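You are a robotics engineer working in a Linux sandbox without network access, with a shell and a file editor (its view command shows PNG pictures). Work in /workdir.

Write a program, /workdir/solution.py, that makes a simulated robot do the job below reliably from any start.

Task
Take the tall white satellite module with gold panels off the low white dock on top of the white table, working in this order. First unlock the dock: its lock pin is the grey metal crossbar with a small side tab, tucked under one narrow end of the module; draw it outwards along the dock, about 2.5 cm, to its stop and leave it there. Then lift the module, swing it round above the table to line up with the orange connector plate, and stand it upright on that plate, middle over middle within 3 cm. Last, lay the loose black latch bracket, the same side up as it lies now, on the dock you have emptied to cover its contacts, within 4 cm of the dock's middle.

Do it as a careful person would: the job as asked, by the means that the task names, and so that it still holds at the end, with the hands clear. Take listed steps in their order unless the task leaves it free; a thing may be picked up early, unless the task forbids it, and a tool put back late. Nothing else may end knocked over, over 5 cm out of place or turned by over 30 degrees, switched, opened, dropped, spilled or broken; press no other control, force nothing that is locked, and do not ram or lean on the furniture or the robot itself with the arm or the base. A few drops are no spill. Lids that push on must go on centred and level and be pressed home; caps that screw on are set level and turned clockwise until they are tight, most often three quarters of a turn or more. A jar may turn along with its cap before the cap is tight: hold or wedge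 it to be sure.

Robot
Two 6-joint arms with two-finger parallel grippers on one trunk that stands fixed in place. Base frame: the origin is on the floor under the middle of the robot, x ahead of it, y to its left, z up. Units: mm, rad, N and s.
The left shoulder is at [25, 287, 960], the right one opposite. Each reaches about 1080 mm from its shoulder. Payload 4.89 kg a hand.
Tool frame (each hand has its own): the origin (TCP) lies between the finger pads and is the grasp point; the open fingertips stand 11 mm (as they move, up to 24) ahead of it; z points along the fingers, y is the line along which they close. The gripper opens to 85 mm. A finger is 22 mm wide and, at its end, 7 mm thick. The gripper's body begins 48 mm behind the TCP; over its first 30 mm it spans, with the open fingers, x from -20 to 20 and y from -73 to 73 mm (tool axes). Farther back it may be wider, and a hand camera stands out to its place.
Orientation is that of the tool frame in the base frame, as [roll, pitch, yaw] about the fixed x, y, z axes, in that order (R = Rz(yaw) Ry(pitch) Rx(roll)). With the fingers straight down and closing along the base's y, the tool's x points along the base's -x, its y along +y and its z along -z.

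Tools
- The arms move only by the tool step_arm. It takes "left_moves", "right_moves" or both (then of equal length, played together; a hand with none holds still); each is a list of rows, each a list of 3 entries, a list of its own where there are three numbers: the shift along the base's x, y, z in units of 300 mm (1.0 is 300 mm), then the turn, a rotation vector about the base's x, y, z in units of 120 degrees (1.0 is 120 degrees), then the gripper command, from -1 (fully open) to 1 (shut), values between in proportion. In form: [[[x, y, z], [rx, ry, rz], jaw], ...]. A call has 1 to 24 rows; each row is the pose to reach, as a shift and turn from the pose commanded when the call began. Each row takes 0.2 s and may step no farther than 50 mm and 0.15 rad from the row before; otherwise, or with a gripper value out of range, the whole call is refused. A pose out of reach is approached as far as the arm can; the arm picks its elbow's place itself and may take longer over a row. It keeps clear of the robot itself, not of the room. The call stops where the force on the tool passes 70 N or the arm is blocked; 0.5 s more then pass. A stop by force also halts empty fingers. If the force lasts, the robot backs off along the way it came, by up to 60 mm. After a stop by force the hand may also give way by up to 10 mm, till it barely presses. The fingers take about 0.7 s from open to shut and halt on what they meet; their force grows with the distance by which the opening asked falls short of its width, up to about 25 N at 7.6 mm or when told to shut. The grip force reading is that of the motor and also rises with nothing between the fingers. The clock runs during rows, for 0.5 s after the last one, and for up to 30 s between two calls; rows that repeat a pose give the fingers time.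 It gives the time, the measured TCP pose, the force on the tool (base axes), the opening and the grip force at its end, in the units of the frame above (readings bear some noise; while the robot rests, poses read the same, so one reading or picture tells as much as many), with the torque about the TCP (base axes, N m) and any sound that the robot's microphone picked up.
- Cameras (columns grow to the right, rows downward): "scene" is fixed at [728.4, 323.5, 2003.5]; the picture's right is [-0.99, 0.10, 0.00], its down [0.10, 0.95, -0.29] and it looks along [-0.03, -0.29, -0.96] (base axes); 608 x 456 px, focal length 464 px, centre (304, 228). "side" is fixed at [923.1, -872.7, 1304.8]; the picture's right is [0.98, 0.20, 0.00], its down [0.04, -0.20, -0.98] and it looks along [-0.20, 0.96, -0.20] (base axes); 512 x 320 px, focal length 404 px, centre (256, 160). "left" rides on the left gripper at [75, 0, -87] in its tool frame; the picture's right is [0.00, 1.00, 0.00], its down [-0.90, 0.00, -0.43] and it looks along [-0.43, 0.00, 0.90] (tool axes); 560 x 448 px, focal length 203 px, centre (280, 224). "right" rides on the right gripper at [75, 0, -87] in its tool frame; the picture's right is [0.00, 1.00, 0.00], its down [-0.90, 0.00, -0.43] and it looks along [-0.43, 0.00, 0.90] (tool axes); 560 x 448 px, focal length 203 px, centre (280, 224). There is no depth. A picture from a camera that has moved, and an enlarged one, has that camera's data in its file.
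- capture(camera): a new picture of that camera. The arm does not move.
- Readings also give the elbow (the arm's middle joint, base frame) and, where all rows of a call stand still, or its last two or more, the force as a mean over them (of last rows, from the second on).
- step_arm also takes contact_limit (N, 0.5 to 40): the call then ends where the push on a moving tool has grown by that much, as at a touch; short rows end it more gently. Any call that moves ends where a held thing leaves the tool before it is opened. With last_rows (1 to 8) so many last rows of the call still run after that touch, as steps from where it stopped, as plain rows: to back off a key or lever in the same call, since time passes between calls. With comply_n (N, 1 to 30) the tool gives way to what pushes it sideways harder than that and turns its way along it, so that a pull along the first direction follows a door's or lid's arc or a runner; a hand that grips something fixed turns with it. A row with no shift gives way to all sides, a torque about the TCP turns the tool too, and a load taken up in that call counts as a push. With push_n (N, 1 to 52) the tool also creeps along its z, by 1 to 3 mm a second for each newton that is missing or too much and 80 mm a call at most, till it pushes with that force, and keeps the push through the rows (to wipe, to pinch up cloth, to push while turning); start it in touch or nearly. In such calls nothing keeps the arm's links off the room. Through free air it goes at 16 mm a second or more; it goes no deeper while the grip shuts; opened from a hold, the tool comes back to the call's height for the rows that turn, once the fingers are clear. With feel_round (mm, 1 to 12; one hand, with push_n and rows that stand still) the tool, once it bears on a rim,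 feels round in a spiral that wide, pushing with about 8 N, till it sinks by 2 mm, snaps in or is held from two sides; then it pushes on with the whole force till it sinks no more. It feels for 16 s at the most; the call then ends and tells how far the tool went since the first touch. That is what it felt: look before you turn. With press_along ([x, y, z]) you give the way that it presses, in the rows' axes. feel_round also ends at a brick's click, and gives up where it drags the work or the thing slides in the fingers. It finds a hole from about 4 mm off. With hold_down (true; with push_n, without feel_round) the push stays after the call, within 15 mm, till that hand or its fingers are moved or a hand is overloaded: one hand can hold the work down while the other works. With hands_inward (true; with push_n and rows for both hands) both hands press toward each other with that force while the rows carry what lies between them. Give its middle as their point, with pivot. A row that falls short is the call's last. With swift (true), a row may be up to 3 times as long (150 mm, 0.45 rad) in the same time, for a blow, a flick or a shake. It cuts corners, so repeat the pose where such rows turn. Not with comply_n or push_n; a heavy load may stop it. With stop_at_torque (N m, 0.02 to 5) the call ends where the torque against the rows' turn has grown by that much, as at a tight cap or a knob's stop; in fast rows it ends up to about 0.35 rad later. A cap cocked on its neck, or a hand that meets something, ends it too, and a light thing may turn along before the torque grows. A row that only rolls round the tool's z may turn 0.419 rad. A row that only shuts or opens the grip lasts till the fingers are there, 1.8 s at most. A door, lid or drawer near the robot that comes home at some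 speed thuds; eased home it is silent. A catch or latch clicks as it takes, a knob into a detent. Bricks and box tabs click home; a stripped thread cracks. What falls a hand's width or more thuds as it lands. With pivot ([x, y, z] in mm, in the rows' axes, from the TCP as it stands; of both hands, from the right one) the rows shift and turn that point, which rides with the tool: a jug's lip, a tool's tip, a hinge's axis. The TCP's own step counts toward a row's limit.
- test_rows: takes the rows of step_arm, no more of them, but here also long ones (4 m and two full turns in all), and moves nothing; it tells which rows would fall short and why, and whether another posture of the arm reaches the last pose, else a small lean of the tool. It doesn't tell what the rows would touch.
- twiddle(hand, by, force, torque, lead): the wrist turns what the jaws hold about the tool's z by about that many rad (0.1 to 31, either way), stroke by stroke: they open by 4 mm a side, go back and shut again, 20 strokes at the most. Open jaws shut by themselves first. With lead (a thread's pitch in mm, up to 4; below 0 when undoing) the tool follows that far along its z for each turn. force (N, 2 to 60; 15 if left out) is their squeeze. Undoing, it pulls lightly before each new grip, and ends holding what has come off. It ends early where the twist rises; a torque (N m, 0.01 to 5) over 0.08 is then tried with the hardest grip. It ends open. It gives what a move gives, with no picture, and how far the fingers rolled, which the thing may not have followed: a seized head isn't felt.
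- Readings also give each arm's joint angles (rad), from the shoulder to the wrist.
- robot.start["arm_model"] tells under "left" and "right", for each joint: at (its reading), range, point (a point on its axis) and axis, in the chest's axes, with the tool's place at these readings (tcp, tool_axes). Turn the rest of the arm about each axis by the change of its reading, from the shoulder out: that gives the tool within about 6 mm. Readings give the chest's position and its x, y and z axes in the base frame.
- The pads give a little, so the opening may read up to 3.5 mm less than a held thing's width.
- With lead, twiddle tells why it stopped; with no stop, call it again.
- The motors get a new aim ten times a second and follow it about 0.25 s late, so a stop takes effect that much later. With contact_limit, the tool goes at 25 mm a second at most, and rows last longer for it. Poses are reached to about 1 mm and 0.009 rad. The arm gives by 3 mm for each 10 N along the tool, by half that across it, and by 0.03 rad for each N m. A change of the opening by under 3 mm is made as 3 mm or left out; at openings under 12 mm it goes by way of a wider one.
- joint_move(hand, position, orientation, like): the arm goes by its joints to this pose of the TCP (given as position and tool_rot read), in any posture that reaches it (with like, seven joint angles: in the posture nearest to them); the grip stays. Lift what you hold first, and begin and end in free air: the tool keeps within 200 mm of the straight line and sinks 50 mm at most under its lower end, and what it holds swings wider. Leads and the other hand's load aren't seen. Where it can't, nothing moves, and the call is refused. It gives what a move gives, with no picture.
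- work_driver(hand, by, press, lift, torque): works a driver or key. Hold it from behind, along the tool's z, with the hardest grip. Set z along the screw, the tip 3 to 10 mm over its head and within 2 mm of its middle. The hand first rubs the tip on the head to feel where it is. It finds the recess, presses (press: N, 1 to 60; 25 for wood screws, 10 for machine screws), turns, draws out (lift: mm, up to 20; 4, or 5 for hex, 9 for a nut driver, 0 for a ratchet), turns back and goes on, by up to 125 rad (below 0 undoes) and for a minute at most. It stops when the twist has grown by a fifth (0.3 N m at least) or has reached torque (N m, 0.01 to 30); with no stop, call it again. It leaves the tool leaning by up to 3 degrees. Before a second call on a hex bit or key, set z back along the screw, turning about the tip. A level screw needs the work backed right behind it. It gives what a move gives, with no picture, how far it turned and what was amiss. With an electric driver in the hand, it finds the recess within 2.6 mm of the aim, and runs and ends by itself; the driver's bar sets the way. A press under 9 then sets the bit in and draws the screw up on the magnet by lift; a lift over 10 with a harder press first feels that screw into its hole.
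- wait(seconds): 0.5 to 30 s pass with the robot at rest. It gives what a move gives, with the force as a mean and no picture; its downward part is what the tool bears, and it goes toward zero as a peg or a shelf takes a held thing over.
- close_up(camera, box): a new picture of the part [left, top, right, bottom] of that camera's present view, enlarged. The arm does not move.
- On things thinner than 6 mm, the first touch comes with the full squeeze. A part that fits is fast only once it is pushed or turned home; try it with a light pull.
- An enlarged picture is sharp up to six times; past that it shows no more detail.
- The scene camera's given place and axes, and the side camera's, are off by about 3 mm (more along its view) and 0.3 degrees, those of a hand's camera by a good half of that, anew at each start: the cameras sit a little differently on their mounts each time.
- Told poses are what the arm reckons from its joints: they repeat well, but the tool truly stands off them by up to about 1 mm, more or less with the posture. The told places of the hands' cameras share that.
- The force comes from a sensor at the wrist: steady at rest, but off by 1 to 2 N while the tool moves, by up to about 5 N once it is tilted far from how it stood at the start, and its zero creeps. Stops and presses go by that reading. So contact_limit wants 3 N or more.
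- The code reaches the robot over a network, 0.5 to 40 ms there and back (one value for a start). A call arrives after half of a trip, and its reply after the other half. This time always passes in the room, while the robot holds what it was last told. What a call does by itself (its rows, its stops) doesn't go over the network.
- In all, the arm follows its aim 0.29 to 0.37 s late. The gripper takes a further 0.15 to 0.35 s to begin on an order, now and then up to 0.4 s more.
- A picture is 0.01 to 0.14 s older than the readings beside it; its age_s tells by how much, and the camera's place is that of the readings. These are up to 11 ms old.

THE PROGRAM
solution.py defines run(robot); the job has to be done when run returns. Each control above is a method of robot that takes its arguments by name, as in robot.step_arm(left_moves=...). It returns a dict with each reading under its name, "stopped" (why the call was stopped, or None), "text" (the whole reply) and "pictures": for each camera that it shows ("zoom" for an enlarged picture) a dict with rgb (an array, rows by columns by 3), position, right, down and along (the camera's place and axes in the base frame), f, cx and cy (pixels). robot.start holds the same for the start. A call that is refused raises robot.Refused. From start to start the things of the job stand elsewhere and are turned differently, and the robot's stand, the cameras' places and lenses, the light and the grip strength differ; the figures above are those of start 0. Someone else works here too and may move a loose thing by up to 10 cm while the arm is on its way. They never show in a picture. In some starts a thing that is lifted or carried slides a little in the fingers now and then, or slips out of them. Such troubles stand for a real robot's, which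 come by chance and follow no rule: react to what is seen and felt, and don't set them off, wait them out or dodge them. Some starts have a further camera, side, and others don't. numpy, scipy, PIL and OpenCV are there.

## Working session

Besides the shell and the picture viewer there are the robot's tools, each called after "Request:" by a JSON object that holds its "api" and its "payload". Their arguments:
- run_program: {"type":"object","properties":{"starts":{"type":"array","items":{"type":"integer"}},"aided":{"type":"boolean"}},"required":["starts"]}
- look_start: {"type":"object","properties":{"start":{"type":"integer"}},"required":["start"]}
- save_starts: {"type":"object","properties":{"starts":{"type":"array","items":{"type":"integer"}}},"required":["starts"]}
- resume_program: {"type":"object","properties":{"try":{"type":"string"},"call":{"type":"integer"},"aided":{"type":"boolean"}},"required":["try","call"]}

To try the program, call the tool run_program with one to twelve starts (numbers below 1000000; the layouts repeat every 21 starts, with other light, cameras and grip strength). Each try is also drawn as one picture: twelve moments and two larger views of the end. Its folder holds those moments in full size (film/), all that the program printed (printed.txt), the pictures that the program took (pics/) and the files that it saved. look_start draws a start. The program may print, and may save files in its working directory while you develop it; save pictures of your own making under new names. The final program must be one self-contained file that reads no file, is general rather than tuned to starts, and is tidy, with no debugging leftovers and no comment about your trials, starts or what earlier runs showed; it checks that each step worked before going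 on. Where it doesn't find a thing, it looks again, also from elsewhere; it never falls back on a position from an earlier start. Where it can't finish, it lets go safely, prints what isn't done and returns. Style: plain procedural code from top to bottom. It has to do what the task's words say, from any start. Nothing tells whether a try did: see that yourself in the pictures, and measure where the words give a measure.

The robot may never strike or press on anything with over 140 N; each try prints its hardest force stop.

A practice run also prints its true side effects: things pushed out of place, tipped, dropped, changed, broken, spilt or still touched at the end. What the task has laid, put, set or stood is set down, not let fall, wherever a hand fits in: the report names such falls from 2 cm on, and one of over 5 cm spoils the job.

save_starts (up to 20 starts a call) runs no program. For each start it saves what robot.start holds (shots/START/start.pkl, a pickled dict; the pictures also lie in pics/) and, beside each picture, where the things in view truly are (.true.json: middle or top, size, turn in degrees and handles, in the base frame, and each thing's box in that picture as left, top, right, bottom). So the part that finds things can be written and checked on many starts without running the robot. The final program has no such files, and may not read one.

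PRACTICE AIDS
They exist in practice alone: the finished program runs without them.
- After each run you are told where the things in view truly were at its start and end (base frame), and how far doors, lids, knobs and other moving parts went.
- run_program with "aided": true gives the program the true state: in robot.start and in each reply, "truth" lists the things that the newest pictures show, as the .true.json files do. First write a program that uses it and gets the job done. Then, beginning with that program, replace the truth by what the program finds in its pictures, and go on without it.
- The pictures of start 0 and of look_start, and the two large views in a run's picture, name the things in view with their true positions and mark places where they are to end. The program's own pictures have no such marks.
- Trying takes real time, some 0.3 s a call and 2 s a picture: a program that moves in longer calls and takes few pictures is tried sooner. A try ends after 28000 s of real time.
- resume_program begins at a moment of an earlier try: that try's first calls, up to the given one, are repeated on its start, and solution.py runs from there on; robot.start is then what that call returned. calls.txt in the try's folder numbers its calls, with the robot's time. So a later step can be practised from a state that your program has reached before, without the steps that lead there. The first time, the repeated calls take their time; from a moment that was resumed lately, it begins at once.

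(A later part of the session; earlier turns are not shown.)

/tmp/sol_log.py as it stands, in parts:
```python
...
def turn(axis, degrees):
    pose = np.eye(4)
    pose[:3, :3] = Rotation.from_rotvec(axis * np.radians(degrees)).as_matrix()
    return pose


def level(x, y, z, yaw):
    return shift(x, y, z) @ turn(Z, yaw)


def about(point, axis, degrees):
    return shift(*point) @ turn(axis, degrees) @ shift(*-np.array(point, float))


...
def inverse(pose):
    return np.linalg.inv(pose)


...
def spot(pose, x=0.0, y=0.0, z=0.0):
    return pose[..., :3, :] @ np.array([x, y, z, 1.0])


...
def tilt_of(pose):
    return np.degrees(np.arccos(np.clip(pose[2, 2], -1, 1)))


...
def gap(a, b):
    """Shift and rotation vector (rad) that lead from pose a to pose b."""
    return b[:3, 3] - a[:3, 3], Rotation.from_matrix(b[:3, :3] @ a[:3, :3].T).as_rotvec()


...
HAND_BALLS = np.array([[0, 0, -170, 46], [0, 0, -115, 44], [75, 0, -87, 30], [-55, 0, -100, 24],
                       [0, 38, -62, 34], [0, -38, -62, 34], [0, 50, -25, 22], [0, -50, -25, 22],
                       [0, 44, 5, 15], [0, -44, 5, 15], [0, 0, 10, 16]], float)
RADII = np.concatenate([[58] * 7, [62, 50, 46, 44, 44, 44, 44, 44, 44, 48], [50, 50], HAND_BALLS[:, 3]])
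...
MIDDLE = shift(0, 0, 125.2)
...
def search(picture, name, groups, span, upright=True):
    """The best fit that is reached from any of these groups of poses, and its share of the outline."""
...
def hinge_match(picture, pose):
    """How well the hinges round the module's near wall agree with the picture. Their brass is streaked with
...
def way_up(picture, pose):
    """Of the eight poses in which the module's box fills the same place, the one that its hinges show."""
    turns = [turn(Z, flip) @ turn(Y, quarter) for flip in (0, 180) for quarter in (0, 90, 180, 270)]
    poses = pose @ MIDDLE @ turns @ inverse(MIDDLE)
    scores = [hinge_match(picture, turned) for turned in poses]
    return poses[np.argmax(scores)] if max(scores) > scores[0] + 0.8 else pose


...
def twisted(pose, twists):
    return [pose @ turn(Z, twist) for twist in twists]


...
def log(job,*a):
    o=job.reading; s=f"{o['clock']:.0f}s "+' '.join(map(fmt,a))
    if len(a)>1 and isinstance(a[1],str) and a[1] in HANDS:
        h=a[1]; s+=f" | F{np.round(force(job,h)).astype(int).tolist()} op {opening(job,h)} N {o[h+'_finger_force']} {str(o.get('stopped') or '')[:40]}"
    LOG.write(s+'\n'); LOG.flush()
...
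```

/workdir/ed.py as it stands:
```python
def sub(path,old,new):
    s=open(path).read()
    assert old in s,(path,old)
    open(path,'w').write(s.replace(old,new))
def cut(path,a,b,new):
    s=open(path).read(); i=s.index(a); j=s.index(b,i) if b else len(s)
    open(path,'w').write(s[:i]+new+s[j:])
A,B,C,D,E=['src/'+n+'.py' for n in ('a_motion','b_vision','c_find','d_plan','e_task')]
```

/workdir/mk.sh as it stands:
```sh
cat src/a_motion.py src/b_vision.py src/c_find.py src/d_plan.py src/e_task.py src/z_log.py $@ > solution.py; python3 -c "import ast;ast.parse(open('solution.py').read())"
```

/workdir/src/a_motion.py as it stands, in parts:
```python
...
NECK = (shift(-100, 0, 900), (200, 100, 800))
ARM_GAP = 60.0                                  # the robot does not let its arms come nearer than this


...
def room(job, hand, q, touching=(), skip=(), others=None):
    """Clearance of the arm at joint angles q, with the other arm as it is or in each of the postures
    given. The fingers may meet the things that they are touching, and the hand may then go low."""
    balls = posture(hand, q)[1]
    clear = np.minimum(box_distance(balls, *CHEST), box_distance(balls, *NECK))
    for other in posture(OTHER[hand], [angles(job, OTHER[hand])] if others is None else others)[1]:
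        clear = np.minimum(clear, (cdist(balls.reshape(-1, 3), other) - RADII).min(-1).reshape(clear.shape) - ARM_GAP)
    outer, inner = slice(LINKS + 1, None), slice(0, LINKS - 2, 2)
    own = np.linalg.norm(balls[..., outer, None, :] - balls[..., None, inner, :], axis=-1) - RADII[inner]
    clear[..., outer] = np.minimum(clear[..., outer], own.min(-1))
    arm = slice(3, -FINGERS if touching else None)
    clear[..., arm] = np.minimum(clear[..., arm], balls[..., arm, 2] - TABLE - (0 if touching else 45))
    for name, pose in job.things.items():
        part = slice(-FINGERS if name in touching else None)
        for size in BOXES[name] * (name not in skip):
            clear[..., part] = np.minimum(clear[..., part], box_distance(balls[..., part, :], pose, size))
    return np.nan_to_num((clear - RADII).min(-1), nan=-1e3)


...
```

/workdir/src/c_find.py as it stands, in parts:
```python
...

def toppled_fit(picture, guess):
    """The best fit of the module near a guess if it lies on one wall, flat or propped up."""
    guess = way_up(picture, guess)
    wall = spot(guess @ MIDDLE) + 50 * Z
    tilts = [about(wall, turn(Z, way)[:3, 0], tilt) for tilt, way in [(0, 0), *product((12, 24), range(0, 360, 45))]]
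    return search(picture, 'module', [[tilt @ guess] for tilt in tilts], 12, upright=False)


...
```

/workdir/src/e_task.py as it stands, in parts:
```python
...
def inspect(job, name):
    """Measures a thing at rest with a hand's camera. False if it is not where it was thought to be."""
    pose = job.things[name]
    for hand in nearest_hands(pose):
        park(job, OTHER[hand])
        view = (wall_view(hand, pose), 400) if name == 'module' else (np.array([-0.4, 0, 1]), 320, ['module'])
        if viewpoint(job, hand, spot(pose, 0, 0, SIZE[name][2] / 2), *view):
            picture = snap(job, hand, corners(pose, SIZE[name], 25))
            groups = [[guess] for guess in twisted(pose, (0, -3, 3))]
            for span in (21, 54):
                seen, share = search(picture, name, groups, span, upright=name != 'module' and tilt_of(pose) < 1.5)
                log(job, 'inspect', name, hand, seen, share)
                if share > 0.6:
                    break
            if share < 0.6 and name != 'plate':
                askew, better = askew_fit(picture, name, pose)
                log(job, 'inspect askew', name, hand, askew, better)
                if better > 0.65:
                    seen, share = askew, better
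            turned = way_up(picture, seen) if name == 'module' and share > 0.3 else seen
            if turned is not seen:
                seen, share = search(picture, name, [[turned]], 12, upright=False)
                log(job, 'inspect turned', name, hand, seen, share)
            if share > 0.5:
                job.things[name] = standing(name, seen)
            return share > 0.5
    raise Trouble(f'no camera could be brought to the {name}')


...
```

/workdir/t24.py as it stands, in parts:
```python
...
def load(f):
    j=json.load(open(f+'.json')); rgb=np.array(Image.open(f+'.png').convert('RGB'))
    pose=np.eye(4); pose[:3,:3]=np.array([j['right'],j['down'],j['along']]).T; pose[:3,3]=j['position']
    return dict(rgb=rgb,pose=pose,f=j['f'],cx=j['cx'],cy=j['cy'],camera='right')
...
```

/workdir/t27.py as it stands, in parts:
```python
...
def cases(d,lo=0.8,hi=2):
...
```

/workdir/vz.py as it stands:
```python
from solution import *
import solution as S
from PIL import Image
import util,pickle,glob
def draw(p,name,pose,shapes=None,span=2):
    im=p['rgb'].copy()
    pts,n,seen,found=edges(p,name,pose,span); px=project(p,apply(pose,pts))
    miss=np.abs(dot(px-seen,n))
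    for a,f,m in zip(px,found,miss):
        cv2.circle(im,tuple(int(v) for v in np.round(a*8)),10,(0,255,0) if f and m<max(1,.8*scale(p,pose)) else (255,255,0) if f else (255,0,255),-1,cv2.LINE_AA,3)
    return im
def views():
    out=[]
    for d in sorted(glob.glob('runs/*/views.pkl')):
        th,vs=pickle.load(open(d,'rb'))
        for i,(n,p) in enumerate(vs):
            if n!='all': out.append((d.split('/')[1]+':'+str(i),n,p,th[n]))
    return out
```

Request:
{"api": "run_program", "payload": {"starts": [0], "aided": true}}

```text
start 0: the program ran to its end; ended at 4 s after 37 calls; force stops 0; side effects: none; picture: runs/102_start0/film.png
truly, at the start (base frame, mm): corner dock lock pin middle [930.0, -175.0, 985.0], slid to 26.0 (shut 0.0, open 26.0); satellite module middle [963.0, -118.0, 1100.0], turned -107.0 degrees; spare connector plate middle [848.0, 316.0, 942.0], turned -91.0 degrees; small latch bracket middle [738.0, -164.0, 930.0], turned 56.0 degrees; corner dock middle [963.0, -118.0, 956.0], turned -107.0 degrees
truly, at the end (base frame, mm): corner dock lock pin middle [930.0, -175.0, 985.0], slid to 26.0 (shut 0.0, open 26.0); satellite module middle [963.0, -118.0, 1100.0], turned -107.0 degrees; spare connector plate middle [848.0, 316.0, 942.0], turned -91.0 degrees; small latch bracket middle [738.0, -164.0, 930.0], turned 56.0 degrees; corner dock middle [963.0, -118.0, 956.0], turned -107.0 degrees
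truly, parts that move: corner dock lock pin slides from 0 (shut) to 26 (open) mm: 26 at the start, 26 to 26 on the way, 26 at the end
```

```bash
cd /workdir; cp final_094.py solution.py; cat runs/102_start0/log.txt | cut -c1-130
```

```text
0.6 -2.75 every row is in reach
0.6 -2.25 row 15 q5 2.63 own 24 ball 3 (row 16: the arm would meet the robot's body; short by 6.0 m
0.6 -1.75 row 15 q5 2.63 own 26 ball 3 (row 16: the arm would meet the robot's body; short by 7.0 m
0.6 -1.25 row 20 q5 2.80 own 11 ball 1 (row 21: the arm would meet the robot's body; short by 6.0 m
0.6 -0.75 every row is in reach
0.6 -0.25 every row is in reach
0.6 0.25 every row is in reach
0.6 0.75 row 16 q5 2.66 own 23 ball 4 (row 17: the arm would meet the robot's body; short by 8.0 m
0.6 1.25 row 15 q5 2.63 own 25 ball 4 (row 16: the arm would meet the robot's body; short by 7.0 m
0.6 1.75 row 18 q5 2.73 own 21 ball 0 (row 19: the arm would meet the robot's body; short by 7.0 m
0.6 2.25 every row is in reach
0.6 2.75 every row is in reach
1.8 -2.75 every row is in reach
1.8 -2.25 row 14 q5 2.60 own 27 ball 3 (row 15: the arm would meet the robot's body; short by 8.0 m
1.8 -1.75 row 15 q5 2.63 own 26 ball 3 (row 16: the arm would meet the robot's body; short by 8.0 m
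1.8 -1.25 row 21 q5 2.83 own 12 ball 1 (row 22: the arm would meet the robot's body; short by 9.0 m
1.8 -0.75 every row is in reach
1.8 -0.25 every row is in reach
1.8 0.25 every row is in reach
1.8 0.75 row 14 q5 2.60 own 28 ball 4 (row 15: the arm would meet the robot's body; short by 10.0 
1.8 1.25 row 14 q5 2.60 own 28 ball 4 (row 15: the arm would meet the robot's body; short by 7.0 m
1.8 1.75 row 19 q5 2.76 own 19 ball 0 (row 20: the arm would meet the robot's body; short by 8.0 m
1.8 2.25 every row is in reach
1.8 2.75 row 13 q5 2.56 own 6 ball 2 (row 14: joint 3 at its end (1 is at the shoulder); short by
3.0 -2.75 every row is in reach
3.0 -2.25 row 14 q5 2.60 own 27 ball 3 (row 15: the arm would meet the robot's body; short by 9.0 m
3.0 -1.75 row 14 q5 2.60 own 29 ball 0 (row 15: the arm would meet the robot's body; short by 4.0 m
3.0 -1.25 row 20 q5 2.80 own 11 ball 1 (row 21: the arm would meet the robot's body; short by 6.0 m
3.0 -0.75 every row is in reach
3.0 -0.25 every row is in reach
3.0 0.25 every row is in reach
3.0 0.75 row 14 q5 2.60 own 28 ball 4 (row 15: the arm would meet the robot's body; short by 8.0 m
3.0 1.25 row 14 q5 2.60 own 28 ball 4 (row 15: the arm would meet the robot's body; short by 9.0 m
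3.0 1.75 row 16 q5 2.66 own 23 ball 2 (row 17: joint 3 at its end (1 is at the shoulder); short by
3.0 2.25 row 7 q5 2.30 own 29 ball 2 (row 8: joint 3 at its end (1 is at the shoulder); short by 
3.0 2.75 row 6 q5 2.00 own 67 ball 2 (row 7: joint 3 at its end (1 is at the shoulder); short by 
```

```bash
cd /workdir; cat t24.py | head -30; head -20 t3.py; ls runs/097_start477/pics | grep png | head -40; ls runs/101_start508/pics | grep png; ls runs/098_start500/pics | grep png; cat t27.py
```

```text
from vz import *
import json
def load(f):
    j=json.load(open(f+'.json')); rgb=np.array(Image.open(f+'.png').convert('RGB'))
    pose=np.eye(4); pose[:3,:3]=np.array([j['right'],j['down'],j['along']]).T; pose[:3,3]=j['position']
    return dict(rgb=rgb,pose=pose,f=j['f'],cx=j['cx'],cy=j['cy'],camera='right')
if __name__=='__main__':
    p=load('runs/093_start510/pics/092_zoom')
    ims=[]
    for yaw in (72.6,72.6-180):
        pose=level(888,-187.5,993,yaw)
        for up in (True,False):
            s,sh=search(p,'bracket',[[g] for g in twisted(pose,(0,-3,3))],21,up)
            print(yaw,up,s[:3,3].round(1),round(yaw_of(s),1),round(tilt_of(s),1),sh)
            ims.append(draw(p,'bracket',s))
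    Image.fromarray(np.vstack([np.hstack(ims[:2]),np.hstack(ims[2:])])).save('v/a.png')
from vz import *
import time,sys
NAMES={'module':'satellite module','dock':'corner dock','plate':'spare connector plate','bracket':'small latch bracket'}
def mkjob(i,N=21):
    s=util.start(i); T=util.truth(i)
    job=begin(SimpleNamespace(start=s,capture=lambda camera:s))
    job.things={k:level(*T[n]['centre'][:2],T[n]['foot_top_z'][0],T[n]['yaw']) for k,n in NAMES.items()}
    job.grips={'module':module_grips(N),'bracket':bracket_grips()}
    clutter(job); return job
def sim(job):
    line=[]; ok=True
    for name,ref,G in (('module','plate',SEATS),('bracket','dock',BEDS)):
        for leg in range(3):
            try: hand,grip,way,end,goal=plan(job,name,[(job.things[ref]@p,c) for p,c in G])
            except Trouble as e: line.append('NO '+name); return line,False
            rel=inverse(job.things['dock'])@end
            line.append(f"{name[0]}:{hand[0]}{grip.label} c{job.note[0]:.0f} ->"+(f"goal{wrap(yaw_of(G[goal][0])):.0f}" if goal is not None else f"({rel[0,3]:.0f},{rel[1,3]:.0f},{yaw_of(rel):.0f})"))
            job.things[name]=end
            if goal is not None: break
    return line,True
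058_scene.png
059_left.png
060_right.png
061_scene.png
063_scene.png
064_zoom.png
065_zoom.png
066_zoom.png
069_zoom.png
072_scene.png
073_zoom.png
074_zoom.png
075_zoom.png
078_zoom.png
081_right.png
082_zoom.png
083_zoom.png
084_zoom.png
085_zoom.png
089_left.png
090_zoom.png
091_zoom.png
092_zoom.png
093_zoom.png
096_zoom.png
098_scene.png
099_zoom.png
119_scene.png
120_zoom.png
121_zoom.png
122_zoom.png
125_zoom.png
129_scene.png
130_zoom.png
143_zoom.png
145_zoom.png
148_zoom.png
152_zoom.png
157_zoom.png
161_scene.png
055_scene.png
056_left.png
057_right.png
058_scene.png
060_scene.png
061_zoom.png
062_zoom.png
063_zoom.png
068_zoom.png
072_scene.png
073_zoom.png
074_zoom.png
075_zoom.png
079_zoom.png
083_scene.png
084_zoom.png
054_scene.png
055_left.png
056_right.png
057_scene.png
058_scene.png
059_zoom.png
060_zoom.png
061_zoom.png
064_zoom.png
067_scene.png
068_zoom.png
from t24 import *
import re,os
num=r'(-?[\d.]+)'
P=re.compile(r'inspect module \w+ \['+' '.join([num]*3)+' yaw '+num+' sw '+num+' nod '+num+r'\] '+num)
TURNS=[turn(Z, flip) @ turn(Y, quarter) for flip in (0, 180) for quarter in (0, 90, 180, 270)]
def cases(d,lo=0.8,hi=2):
    try: L=open(d+'/log.txt').read()
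    except: return
    poses=[np.array(m,float) for m in P.findall(L) if lo<float(m[6])<hi]
    for f in sorted(glob.glob(d+'/pics/*_zoom.json')):
        j=json.load(open(f))
        if j['position'][2]>1900: continue
        p=None
        for q in poses:
            pose=level(*q[:4])@leaning(np.zeros(3),q[4],q[5])
            v=spot(pose,0,0,125)-j['position']; dist=np.linalg.norm(v)
            zz=v@j['along']; u=np.array([v@j['right'],v@j['down']])/max(zz,1)*j['f']+[j['cx'],j['cy']]
            if np.abs(u-[280,224]).max()>70 or not 130<j['f']*250/dist<400: continue
            p=p or load(f[:-5])
            s,sh=fit(p,'module',pose,False)
            if lo<sh: yield f[:-5],p,s,sh; break
def scores(p,pose):
    return 100*np.array([hinge_match(p,pose@MIDDLE@t@inverse(MIDDLE)) for t in TURNS])
def one(d):
    out=[]
    for f,p,s,sh in cases(d):
        sc=scores(p,s); e=unit(spot(inverse(s)@p['pose'])-[0,0,125])
        out.append((sc[0]-sc[1:].max(),f,sc.round(),e.round(2),s))
    return out
if __name__=='__main__':
    from multiprocessing import Pool
    R=sorted(sum(Pool().map(one,sorted(glob.glob('runs/08[3-9]_start*')+glob.glob('runs/09[0-3]_start*'))),[]),key=lambda r:r[0])
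    pickle.dump(R,open('/tmp/R.pkl','wb'))
    print(len(R),np.percentile([r[0] for r in R],[0,1,5,10,25,50,75]).round())
    for r in R[:14]: print(round(r[0]),*r[1:4])
```

```bash
cd /workdir; cat vz.py | head -20; cat > /tmp/e.py <<'E'
import sys; sys.path.insert(0,'/workdir')
from ed import *
sub(A,"""    own = np.linalg.norm(balls[..., outer, None, :] - balls[..., None, inner, :], axis=-1) - RADII[inner]
""","""    own = np.linalg.norm(balls[..., outer, None, :] - balls[..., None, inner, :], axis=-1) - RADII[inner]
    own -= FLANK_GAP * (HAND_BALLS[1:, 1:2] != 0)
""")
sub(A,"""ARM_GAP = 60.0                                  # the robot does not let its arms come nearer than this
""","""ARM_GAP = 60.0                                  # the robot does not let its arms come nearer than this,
FLANK_GAP = 28.0                                # nor a gripper's flanks nearer than this to its own arm
""")
E
sh mk.sh; python3 t21.py 30 > /tmp/before.txt; python3 /tmp/e.py; sh mk.sh; python3 t21.py 30 > /tmp/after.txt; diff /tmp/before.txt /tmp/after.txt; wc -l /tmp/after.txt
cat > t32.py <<'E'
from t24 import *
import time
C=[('runs/097_start477/pics/069_zoom',level(996.6,163.4,920,85.8)),('runs/097_start477/pics/078_zoom',level(996.6,163.4,920,85.8)),('runs/097_start477/pics/096_zoom',level(995.8,168.3,920,-94.5)),
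('runs/101_start508/pics/068_zoom',level(717,10.1,920,136.5)),('runs/101_start508/pics/079_zoom',level(717,10.1,920,136.5)),('runs/098_start500/pics/064_zoom',level(889.9,-18.6,920,102.1))]
ims=[]
for f,pose in C:
    p=load(f); print(f)
    best=None
    for flip in (0,180):
        t=time.time()
        s,sh=search(p,'module',[[g] for g in twisted(pose,(flip,flip-3,flip+3))],21,False)
        turns = [turn(Z, fl) @ turn(Y, quarter) for fl in (0, 180) for quarter in (0, 90, 180, 270)]
        sc=[hinge_match(p,s@MIDDLE@t_@inverse(MIDDLE)) for t_ in turns]
        w=way_up(p,s); s2,sh2=search(p,'module',[[w]],12,False)
        print('  ',flip,spot(s@MIDDLE).round(),round(tilt_of(s)),round(sh,2),np.round(sc,1),'->',s2[2,:3].round(2),round(sh2,2),round(time.time()-t,1))
        if best is None or sh2>best[1]: best=(s2,sh2)
    ims.append(draw(p,'module',best[0]))
Image.fromarray(np.vstack([np.hstack(ims[:3]),np.hstack(ims[3:])])).save('v/a.png')
E
python3 t32.py
```

```text
from solution import *
import solution as S
from PIL import Image
import util,pickle,glob
def draw(p,name,pose,shapes=None,span=2):
    im=p['rgb'].copy()
    pts,n,seen,found=edges(p,name,pose,span); px=project(p,apply(pose,pts))
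    miss=np.abs(dot(px-seen,n))
    for a,f,m in zip(px,found,miss):
        cv2.circle(im,tuple(int(v) for v in np.round(a*8)),10,(0,255,0) if f and m<max(1,.8*scale(p,pose)) else (255,255,0) if f else (255,0,255),-1,cv2.LINE_AA,3)
    return im
def views():
    out=[]
    for d in sorted(glob.glob('runs/*/views.pkl')):
        th,vs=pickle.load(open(d,'rb'))
        for i,(n,p) in enumerate(vs):
            if n!='all': out.append((d.split('/')[1]+':'+str(i),n,p,th[n]))
    return out
21 /tmp/after.txt
runs/097_start477/pics/069_zoom
   0 [ 987.  166. 1052.] 3 0.56 [-1.1 -3.  -0.9 -3.9  0.9  3.   1.1  3.9] -> [ 1.    0.01 -0.03] 0.48 0.2
   180 [ 991.  168. 1049.] 1 0.73 [ 1.9  3.3  1.2  5.8 -1.2 -3.3 -1.9 -5.8] -> [1.   0.01 0.  ] 1.0 0.2
runs/097_start477/pics/078_zoom
   0 [ 994.  172. 1045.] 3 0.46 [-1.9 -2.5 -2.1 -3.6  2.1  2.5  1.9  3.6] -> [ 1.   -0.02  0.01] 0.67 0.3
   180 [ 992.  168. 1049.] 2 0.75 [ 2.1  3.6  1.3  5.6 -1.3 -3.6 -2.1 -5.6] -> [1.   0.01 0.  ] 1.0 0.3
runs/097_start477/pics/096_zoom
   0 [ 990.  168. 1049.] 1 0.71 [ 1.9  3.8  1.5  5.7 -1.5 -3.8 -1.9 -5.7] -> [1.   0.01 0.  ] 1.0 0.3
   180 [ 986.  168. 1051.] 5 0.73 [-1.4 -2.9 -0.9 -3.9  0.9  2.9  1.4  3.9] -> [ 1.    0.05 -0.04] 0.42 0.3
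runs/101_start508/pics/068_zoom
   0 [ 724.    9. 1049.] 4 0.6 [-0.2  0.4 -1.2 -6.9  1.2 -0.4  0.2  6.9] -> [ 1.    0.01 -0.06] 0.94 0.5
   180 [ 724.    6. 1049.] 2 0.53 [ 0.9 -0.5  0.9  6.2 -0.9  0.5 -0.9 -6.2] -> [ 1.    0.01 -0.06] 0.94 0.5
runs/101_start508/pics/079_zoom
   0 [ 727.    2. 1050.] 2 0.5 [-2.2 -0.2 -1.2 -4.   1.2  0.2  2.2  4. ] -> [ 1.    0.01 -0.06] 0.92 0.3
   180 [ 721.    6. 1050.] 4 0.6 [ 0.9 -0.4  0.1  6.1 -0.1  0.4 -0.9 -6.1] -> [ 1.    0.01 -0.06] 0.92 0.3
runs/098_start500/pics/064_zoom
   0 [ 896.  -16. 1041.] 4 0.5 [-2.1 -2.3 -0.9 -3.5  0.9  2.3  2.1  3.5] -> [ 1.  0. -0.] 1.0 0.2
   180 [ 889.  -18. 1048.] 1 0.75 [ 1.3  3.7  1.4  7.1 -1.4 -3.7 -1.3 -7.1] -> [ 1.  0. -0.] 1.0 0.2
```

View /workdir/v/a.png

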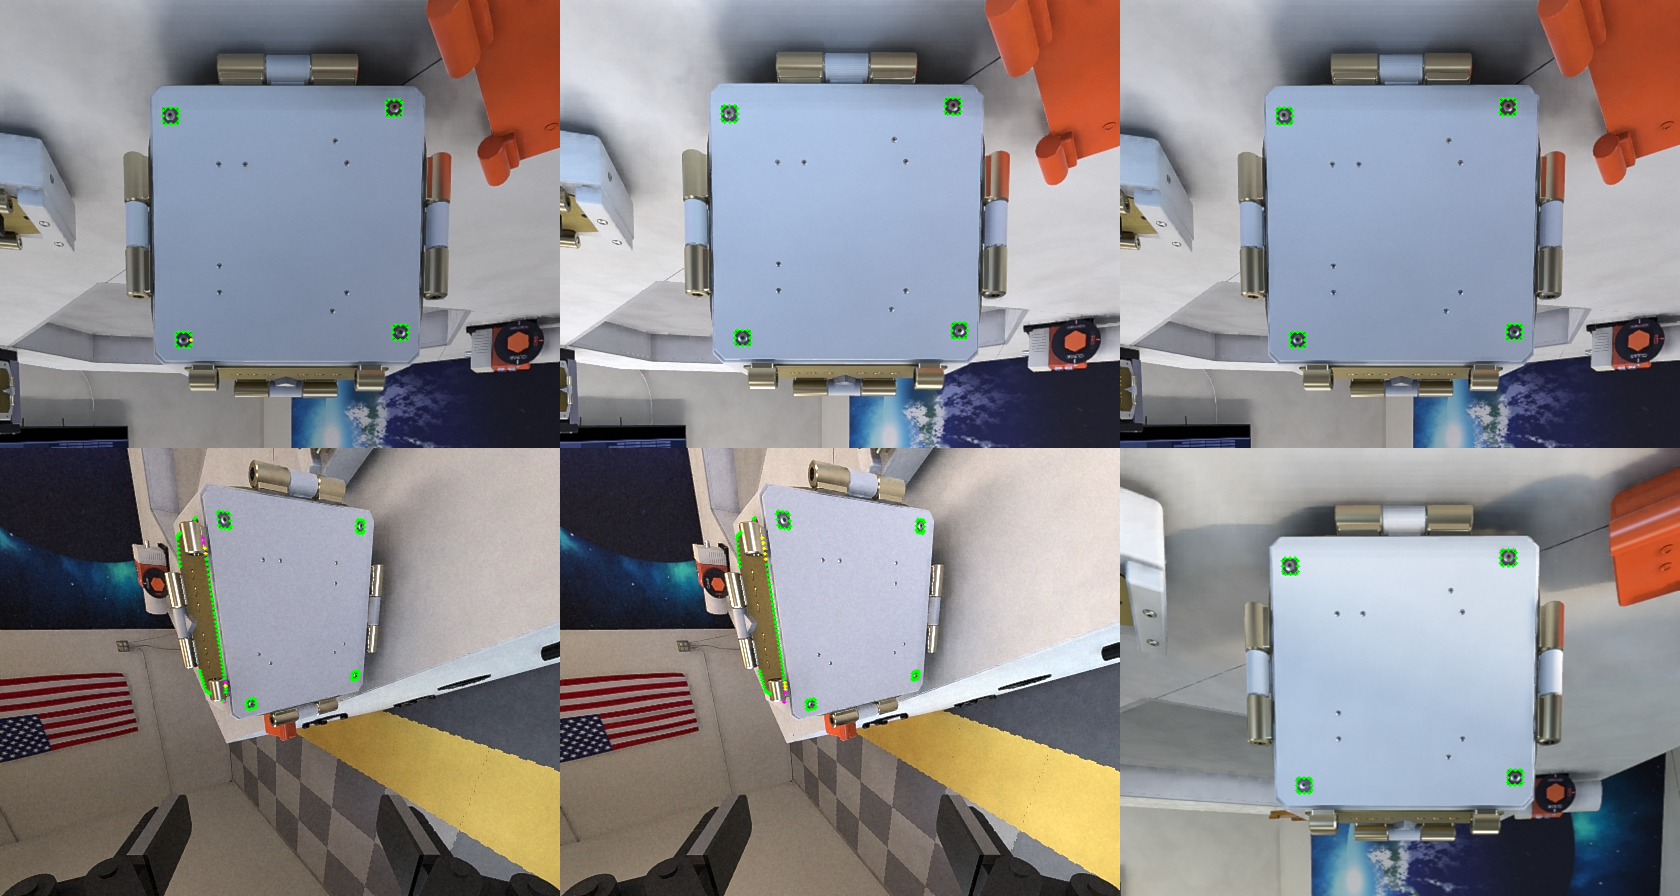

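```bash
cd /workdir; cat > /tmp/e.py <<'E'
import sys; sys.path.insert(0,'/workdir')
from ed import *
sub(E,"""            turned = way_up(picture, seen) if name == 'module' and share > 0.3 else seen
            if turned is not seen:
                seen, share = search(picture, name, [[turned]], 12, upright=False)
                log(job, 'inspect turned', name, hand, seen, share)
""","""            if name == 'module' and (share < 0.8 or way_up(picture, seen) is not seen):
                turned, better = turned_fit(picture, seen if share > 0.6 else pose)
                log(job, 'inspect turned', name, hand, turned, better)
                if better > max(0.7, share - 0.1):
                    seen, share = turned, better
""")
sub(C,'''def toppled_fit(picture, guess):
''','''def turned_fit(picture, guess):
    """The best fit of the module near a guess, whichever of its faces is up."""
    boxes = [search(picture, 'module', [[pose]], 21, upright=False)[0]
             for pose in (guess, guess @ about(spot(MIDDLE), Z, 180))]
    return search(picture, 'module', [[way_up(picture, pose)] for pose in boxes], 12, upright=False)


def toppled_fit(picture, guess):
''') if 'def toppled_fit' in open(C).read() else sub(B,'''def toppled_fit(picture, guess):
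''','''def turned_fit(picture, guess):
    """The best fit of the module near a guess, whichever of its faces is up."""
    boxes = [search(picture, 'module', [[pose]], 21, upright=False)[0]
             for pose in (guess, guess @ about(spot(MIDDLE), Z, 180))]
    return search(picture, 'module', [[way_up(picture, pose)] for pose in boxes], 12, upright=False)


def toppled_fit(picture, guess):
''')
E
python3 /tmp/e.py; sh mk.sh; cat > t33.py <<'E'
from t27 import *
from t32c import C
def one(d):
    out=[]
    for f,p,s,sh in cases(d,0.45):
        t,b=turned_fit(p,s)
        ang=np.degrees(np.linalg.norm(gap(s,t)[1]))
        out.append((f,round(sh,2),round(b,2),round(ang),round(np.linalg.norm(gap(s@MIDDLE,t@MIDDLE)[0]))))
    return out
if __name__=='__main__':
    for f,pose in C:
        t,b=turned_fit(load(f),pose); print(f,t[2,:3].round(2),round(b,2))
    from multiprocessing import Pool
    R=sum(Pool().map(one,sorted(glob.glob('runs/08[3-9]_start*')+glob.glob('runs/09[0-4]_start*'))),[])
    print(len(R),sum(r[1]<0.8 for r in R))
    for r in R:
        if r[3]>3 or r[1]<0.8: print(r)
E
(echo "from t24 import *"; sed -n 3,4p t32.py) > t32c.py; time python3 t33.py
```

```text
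runs/097_start477/pics/069_zoom [1.   0.01 0.  ] 1.0
runs/097_start477/pics/078_zoom [1.   0.01 0.  ] 1.0
runs/097_start477/pics/096_zoom [1.   0.01 0.  ] 1.0
runs/101_start508/pics/068_zoom [ 1.    0.01 -0.06] 0.94
runs/101_start508/pics/079_zoom [ 1.    0.01 -0.06] 0.91
runs/098_start500/pics/064_zoom [ 1.  0. -0.] 1.0
339 36
('runs/083_start190/pics/098_zoom', 0.67, 0.67, 0, 0)
('runs/083_start190/pics/130_zoom', 0.6, 0.61, 0, 0)
('runs/083_start190/pics/229_zoom', 0.46, 0.98, 3, 17)
('runs/083_start190/pics/289_zoom', 0.46, 0.56, 4, 6)
('runs/083_start190/pics/391_zoom', 0.58, 1.0, 6, 6)
('runs/083_start190/pics/443_zoom', 0.58, 1.0, 9, 13)
('runs/086_start458/pics/058_zoom', 0.5, 1.0, 9, 14)
('runs/086_start458/pics/140_zoom', 0.72, 0.73, 0, 0)
('runs/086_start458/pics/164_zoom', 0.75, 0.75, 0, 0)
('runs/086_start460/pics/082_zoom', 0.6, 0.71, 2, 3)
('runs/086_start464/pics/099_zoom', 0.75, 0.77, 1, 1)
('runs/086_start464/pics/110_zoom', 0.71, 0.71, 0, 0)
('runs/086_start466/pics/109_zoom', 0.79, 0.79, 0, 0)
('runs/090_start456/pics/068_zoom', 0.58, 0.58, 0, 0)
('runs/090_start498/pics/091_zoom', 0.54, 1.0, 3, 9)
('runs/092_start435/pics/076_zoom', 0.56, 0.56, 0, 0)
('runs/092_start435/pics/115_zoom', 0.57, 0.99, 1, 2)
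('runs/092_start435/pics/120_zoom', 0.48, 0.54, 3, 7)
('runs/092_start435/pics/123_zoom', 0.69, 1.0, 0, 1)
('runs/092_start458/pics/066_zoom', 0.77, 0.77, 0, 0)
('runs/092_start458/pics/091_zoom', 0.73, 1.0, 5, 5)
('runs/092_start458/pics/100_zoom', 0.73, 0.73, 0, 0)
('runs/092_start458/pics/126_zoom', 0.74, 0.75, 0, 0)
('runs/092_start464/pics/116_zoom', 0.72, 0.73, 0, 0)
('runs/092_start477/pics/062_zoom', 0.65, 0.56, 174, 14)
('runs/092_start477/pics/071_zoom', 0.79, 0.35, 177, 8)
('runs/092_start479/pics/149_zoom', 0.72, 0.76, 0, 0)
('runs/092_start500/pics/057_zoom', 0.54, 0.81, 2, 6)
('runs/092_start500/pics/132_zoom', 0.75, 0.76, 0, 0)
('runs/092_start500/pics/156_zoom', 0.74, 0.74, 0, 0)
('runs/093_start505/pics/078_zoom', 0.47, 0.39, 91, 1)
('runs/093_start505/pics/083_zoom', 0.78, 0.78, 0, 0)
('runs/093_start505/pics/086_zoom', 0.79, 0.78, 0, 0)
('runs/093_start506/pics/102_zoom', 0.73, 0.73, 0, 0)
('runs/093_start508/pics/060_zoom', 0.59, 0.92, 180, 1)
('runs/093_start508/pics/073_zoom', 0.57, 0.91, 180, 1)
real	0m57.347s
user	1m47.749s
sys	0m0.854s
```

```bash
cd /workdir; cat > t34.py <<'E'
from t27 import *
ims=[]
for f,p,s,sh in cases('runs/092_start477',0.45):
    if f[-8:-5] in ('062','071'):
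        turns = [turn(Z, fl) @ turn(Y, quarter) for fl in (0, 180) for quarter in (0, 90, 180, 270)]
        for g in (s, s@about(spot(MIDDLE),Z,180)):
            b,bs=search(p,'module',[[g]],21,False)
            sc=[hinge_match(p,b@MIDDLE@t_@inverse(MIDDLE)) for t_ in turns]
            w=way_up(p,b); s2,sh2=search(p,'module',[[w]],12,False)
            print(f,spot(b@MIDDLE).round(),round(tilt_of(b)),round(bs,2),np.round(sc,1),s2[2,:3].round(2),round(sh2,2))
            ims+= [draw(p,'module',b),draw(p,'module',s2)]
Image.fromarray(np.vstack([np.hstack(ims[:4]),np.hstack(ims[4:])])).resize((1680,672)).save('v/a.png')
E
python3 t34.py
```

```text
runs/092_start477/pics/062_zoom [ 992.  170. 1048.] 5 0.79 [-0.9 -2.5 -1.3 -2.7  1.3  2.5  0.9  2.7] [ 1.    0.06 -0.05] 0.44
runs/092_start477/pics/062_zoom [ 976.  177. 1048.] 4 0.62 [-0.5  2.4  2.9  3.4 -2.9 -2.4  0.5 -3.4] [ 1.    0.03 -0.01] 0.56
runs/092_start477/pics/071_zoom [ 992.  168. 1048.] 4 0.79 [-1.2 -2.1 -1.7 -2.9  1.7  2.1  1.2  2.9] [ 1.   -0.04 -0.06] 0.31
runs/092_start477/pics/071_zoom [ 993.  172. 1053.] 5 0.44 [ 2.9  2.9  1.5  3.7 -1.5 -2.9 -2.9 -3.7] [ 0.99 -0.13 -0.11] 0.35
```

View /workdir/v/a.png

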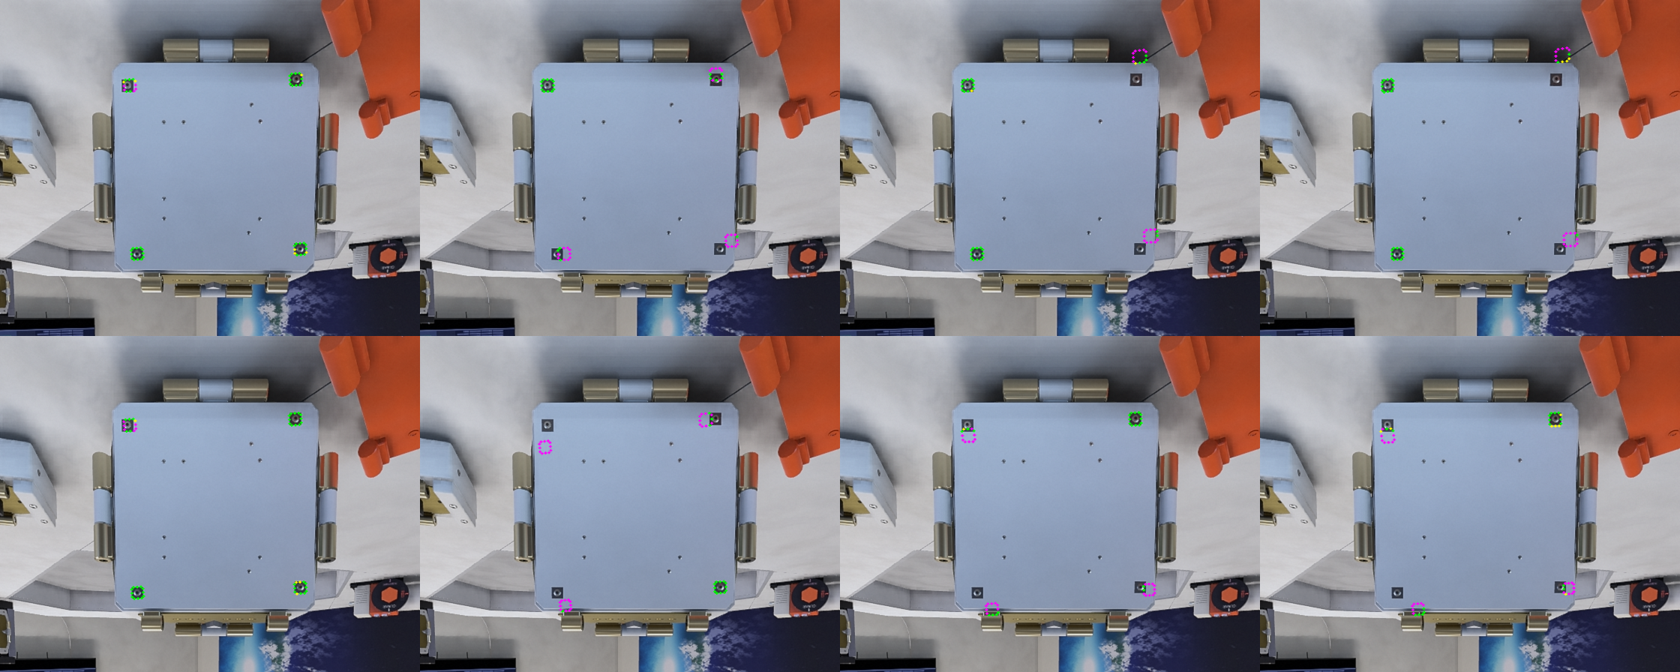

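```bash
cd /workdir; cat > /tmp/e.py <<'E'
import sys; sys.path.insert(0,'/workdir')
from ed import *
sub(B,'''    boxes = [search(picture, 'module', [[pose]], 21, upright=False)[0]
             for pose in (guess, guess @ about(spot(MIDDLE), Z, 180))]
    return search(picture, 'module', [[way_up(picture, pose)] for pose in boxes], 12, upright=False)
''','''    def near(pose):
        return [pose @ about(spot(MIDDLE), Y, nod) for nod in (0, -3, 3, -6, 6)]

    boxes = [search(picture, 'module', [near(pose)], 21, upright=False)[0]
             for pose in (guess, guess @ about(spot(MIDDLE), Z, 180))]
    return search(picture, 'module', [near(way_up(picture, pose)) for pose in boxes], 12, upright=False)
''')
E
python3 /tmp/e.py; sh mk.sh; time python3 t33.py | awk 'NR<8 || $4+0>3 || $3+0<0.7'
```

```text
runs/097_start477/pics/069_zoom [1.   0.01 0.  ] 1.0
runs/097_start477/pics/078_zoom [1.   0.01 0.  ] 1.0
runs/097_start477/pics/096_zoom [1.   0.01 0.  ] 1.0
runs/101_start508/pics/068_zoom [ 1.    0.01 -0.06] 0.94
runs/101_start508/pics/079_zoom [ 1.    0.01 -0.06] 0.91
runs/098_start500/pics/064_zoom [ 1.  0. -0.] 1.0
339 36
('runs/083_start190/pics/098_zoom', 0.67, 0.67, 0, 0)
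('runs/083_start190/pics/130_zoom', 0.6, 0.61, 0, 0)
('runs/083_start190/pics/289_zoom', 0.46, 0.56, 4, 6)
('runs/083_start190/pics/391_zoom', 0.58, 1.0, 6, 6)
('runs/083_start190/pics/443_zoom', 0.58, 1.0, 9, 13)
('runs/086_start458/pics/058_zoom', 0.5, 1.0, 9, 14)
('runs/090_start456/pics/068_zoom', 0.58, 0.58, 0, 0)
('runs/092_start435/pics/076_zoom', 0.56, 0.56, 0, 0)
('runs/092_start435/pics/120_zoom', 0.48, 0.54, 3, 7)
('runs/092_start458/pics/091_zoom', 0.73, 1.0, 5, 5)
('runs/092_start477/pics/062_zoom', 0.65, 0.56, 174, 14)
('runs/092_start477/pics/071_zoom', 0.79, 0.35, 177, 8)
('runs/093_start505/pics/078_zoom', 0.47, 0.39, 91, 1)
('runs/093_start508/pics/060_zoom', 0.59, 0.92, 180, 1)
('runs/093_start508/pics/073_zoom', 0.57, 0.91, 180, 1)Traceback (most recent call last):
  File "/tmp/e.py", line 3, in <module>
    sub(B,'''    boxes = [search(picture, 'module', [[pose]], 21, upright=False)[0]
    ~~~^^^^^^^^^^^^^^^^^^^^^^^^^^^^^^^^^^^^^^^^^^^^^^^^^^^^^^^^^^^^^^^^^^^^^^^^^^^^
                 for pose in (guess, guess @ about(spot(MIDDLE), Z, 180))]
                 ^^^^^^^^^^^^^^^^^^^^^^^^^^^^^^^^^^^^^^^^^^^^^^^^^^^^^^^^^
    ...<6 lines>...
        return search(picture, 'module', [near(way_up(picture, pose)) for pose in boxes], 12, upright=False)
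        ^^^^^^^^^^^^^^^^^^^^^^^^^^^^^^^^^^^^^^^^^^^^^^^^^^^^^^^^^^^^^^^^^^^^^^^^^^^^^^^^^^^^^^^^^^^^^^^^^^^^
    ''')
    ^^^^
  File "/workdir/ed.py", line 3, in sub
    assert old in s,(path,old)
           ^^^^^^^^
AssertionError: ('src/b_vision.py', "    boxes = [search(picture, 'module', [[pose]], 21, upright=False)[0]\n             for pose in (guess, guess @ about(spot(MIDDLE), Z, 180))]\n    return search(picture, 'module', [[way_up(picture, pose)] for pose in boxes], 12, upright=False)\n")

real	0m57.365s
user	1m49.603s
sys	0m0.559s
```

```bash
cd /workdir; sed -i 's/^sub(B,/sub(C,/' /tmp/e.py; python3 /tmp/e.py; sh mk.sh; time python3 t33.py | awk 'NR<8 || $4+0>3 || $3+0<0.7'
```

```text
runs/097_start477/pics/069_zoom [1.   0.01 0.  ] 1.0
runs/097_start477/pics/078_zoom [1.   0.01 0.  ] 1.0
runs/097_start477/pics/096_zoom [1.   0.01 0.  ] 1.0
runs/101_start508/pics/068_zoom [ 1.    0.01 -0.06] 0.94
runs/101_start508/pics/079_zoom [ 1.    0.01 -0.06] 0.92
runs/098_start500/pics/064_zoom [ 1.  0. -0.] 1.0
339 36
('runs/083_start190/pics/098_zoom', 0.67, 0.67, 0, 0)
('runs/083_start190/pics/229_zoom', 0.46, 0.6, 91, 6)
('runs/083_start190/pics/289_zoom', 0.46, 0.58, 2, 4)
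('runs/083_start190/pics/391_zoom', 0.58, 1.0, 6, 6)
('runs/083_start190/pics/443_zoom', 0.58, 0.62, 2, 2)
('runs/086_start458/pics/058_zoom', 0.5, 1.0, 9, 14)
('runs/090_start456/pics/068_zoom', 0.58, 0.58, 0, 0)
('runs/092_start435/pics/076_zoom', 0.56, 0.6, 90, 5)
('runs/092_start435/pics/120_zoom', 0.48, 0.98, 5, 10)
('runs/092_start458/pics/091_zoom', 0.73, 1.0, 5, 5)
('runs/092_start477/pics/062_zoom', 0.65, 1.0, 178, 8)
('runs/092_start477/pics/071_zoom', 0.79, 1.0, 179, 2)
('runs/093_start505/pics/078_zoom', 0.47, 0.39, 91, 1)
('runs/093_start508/pics/060_zoom', 0.59, 0.92, 180, 1)
('runs/093_start508/pics/073_zoom', 0.57, 0.91, 180, 1)
real	1m11.620s
user	2m8.976s
sys	0m0.455s
```

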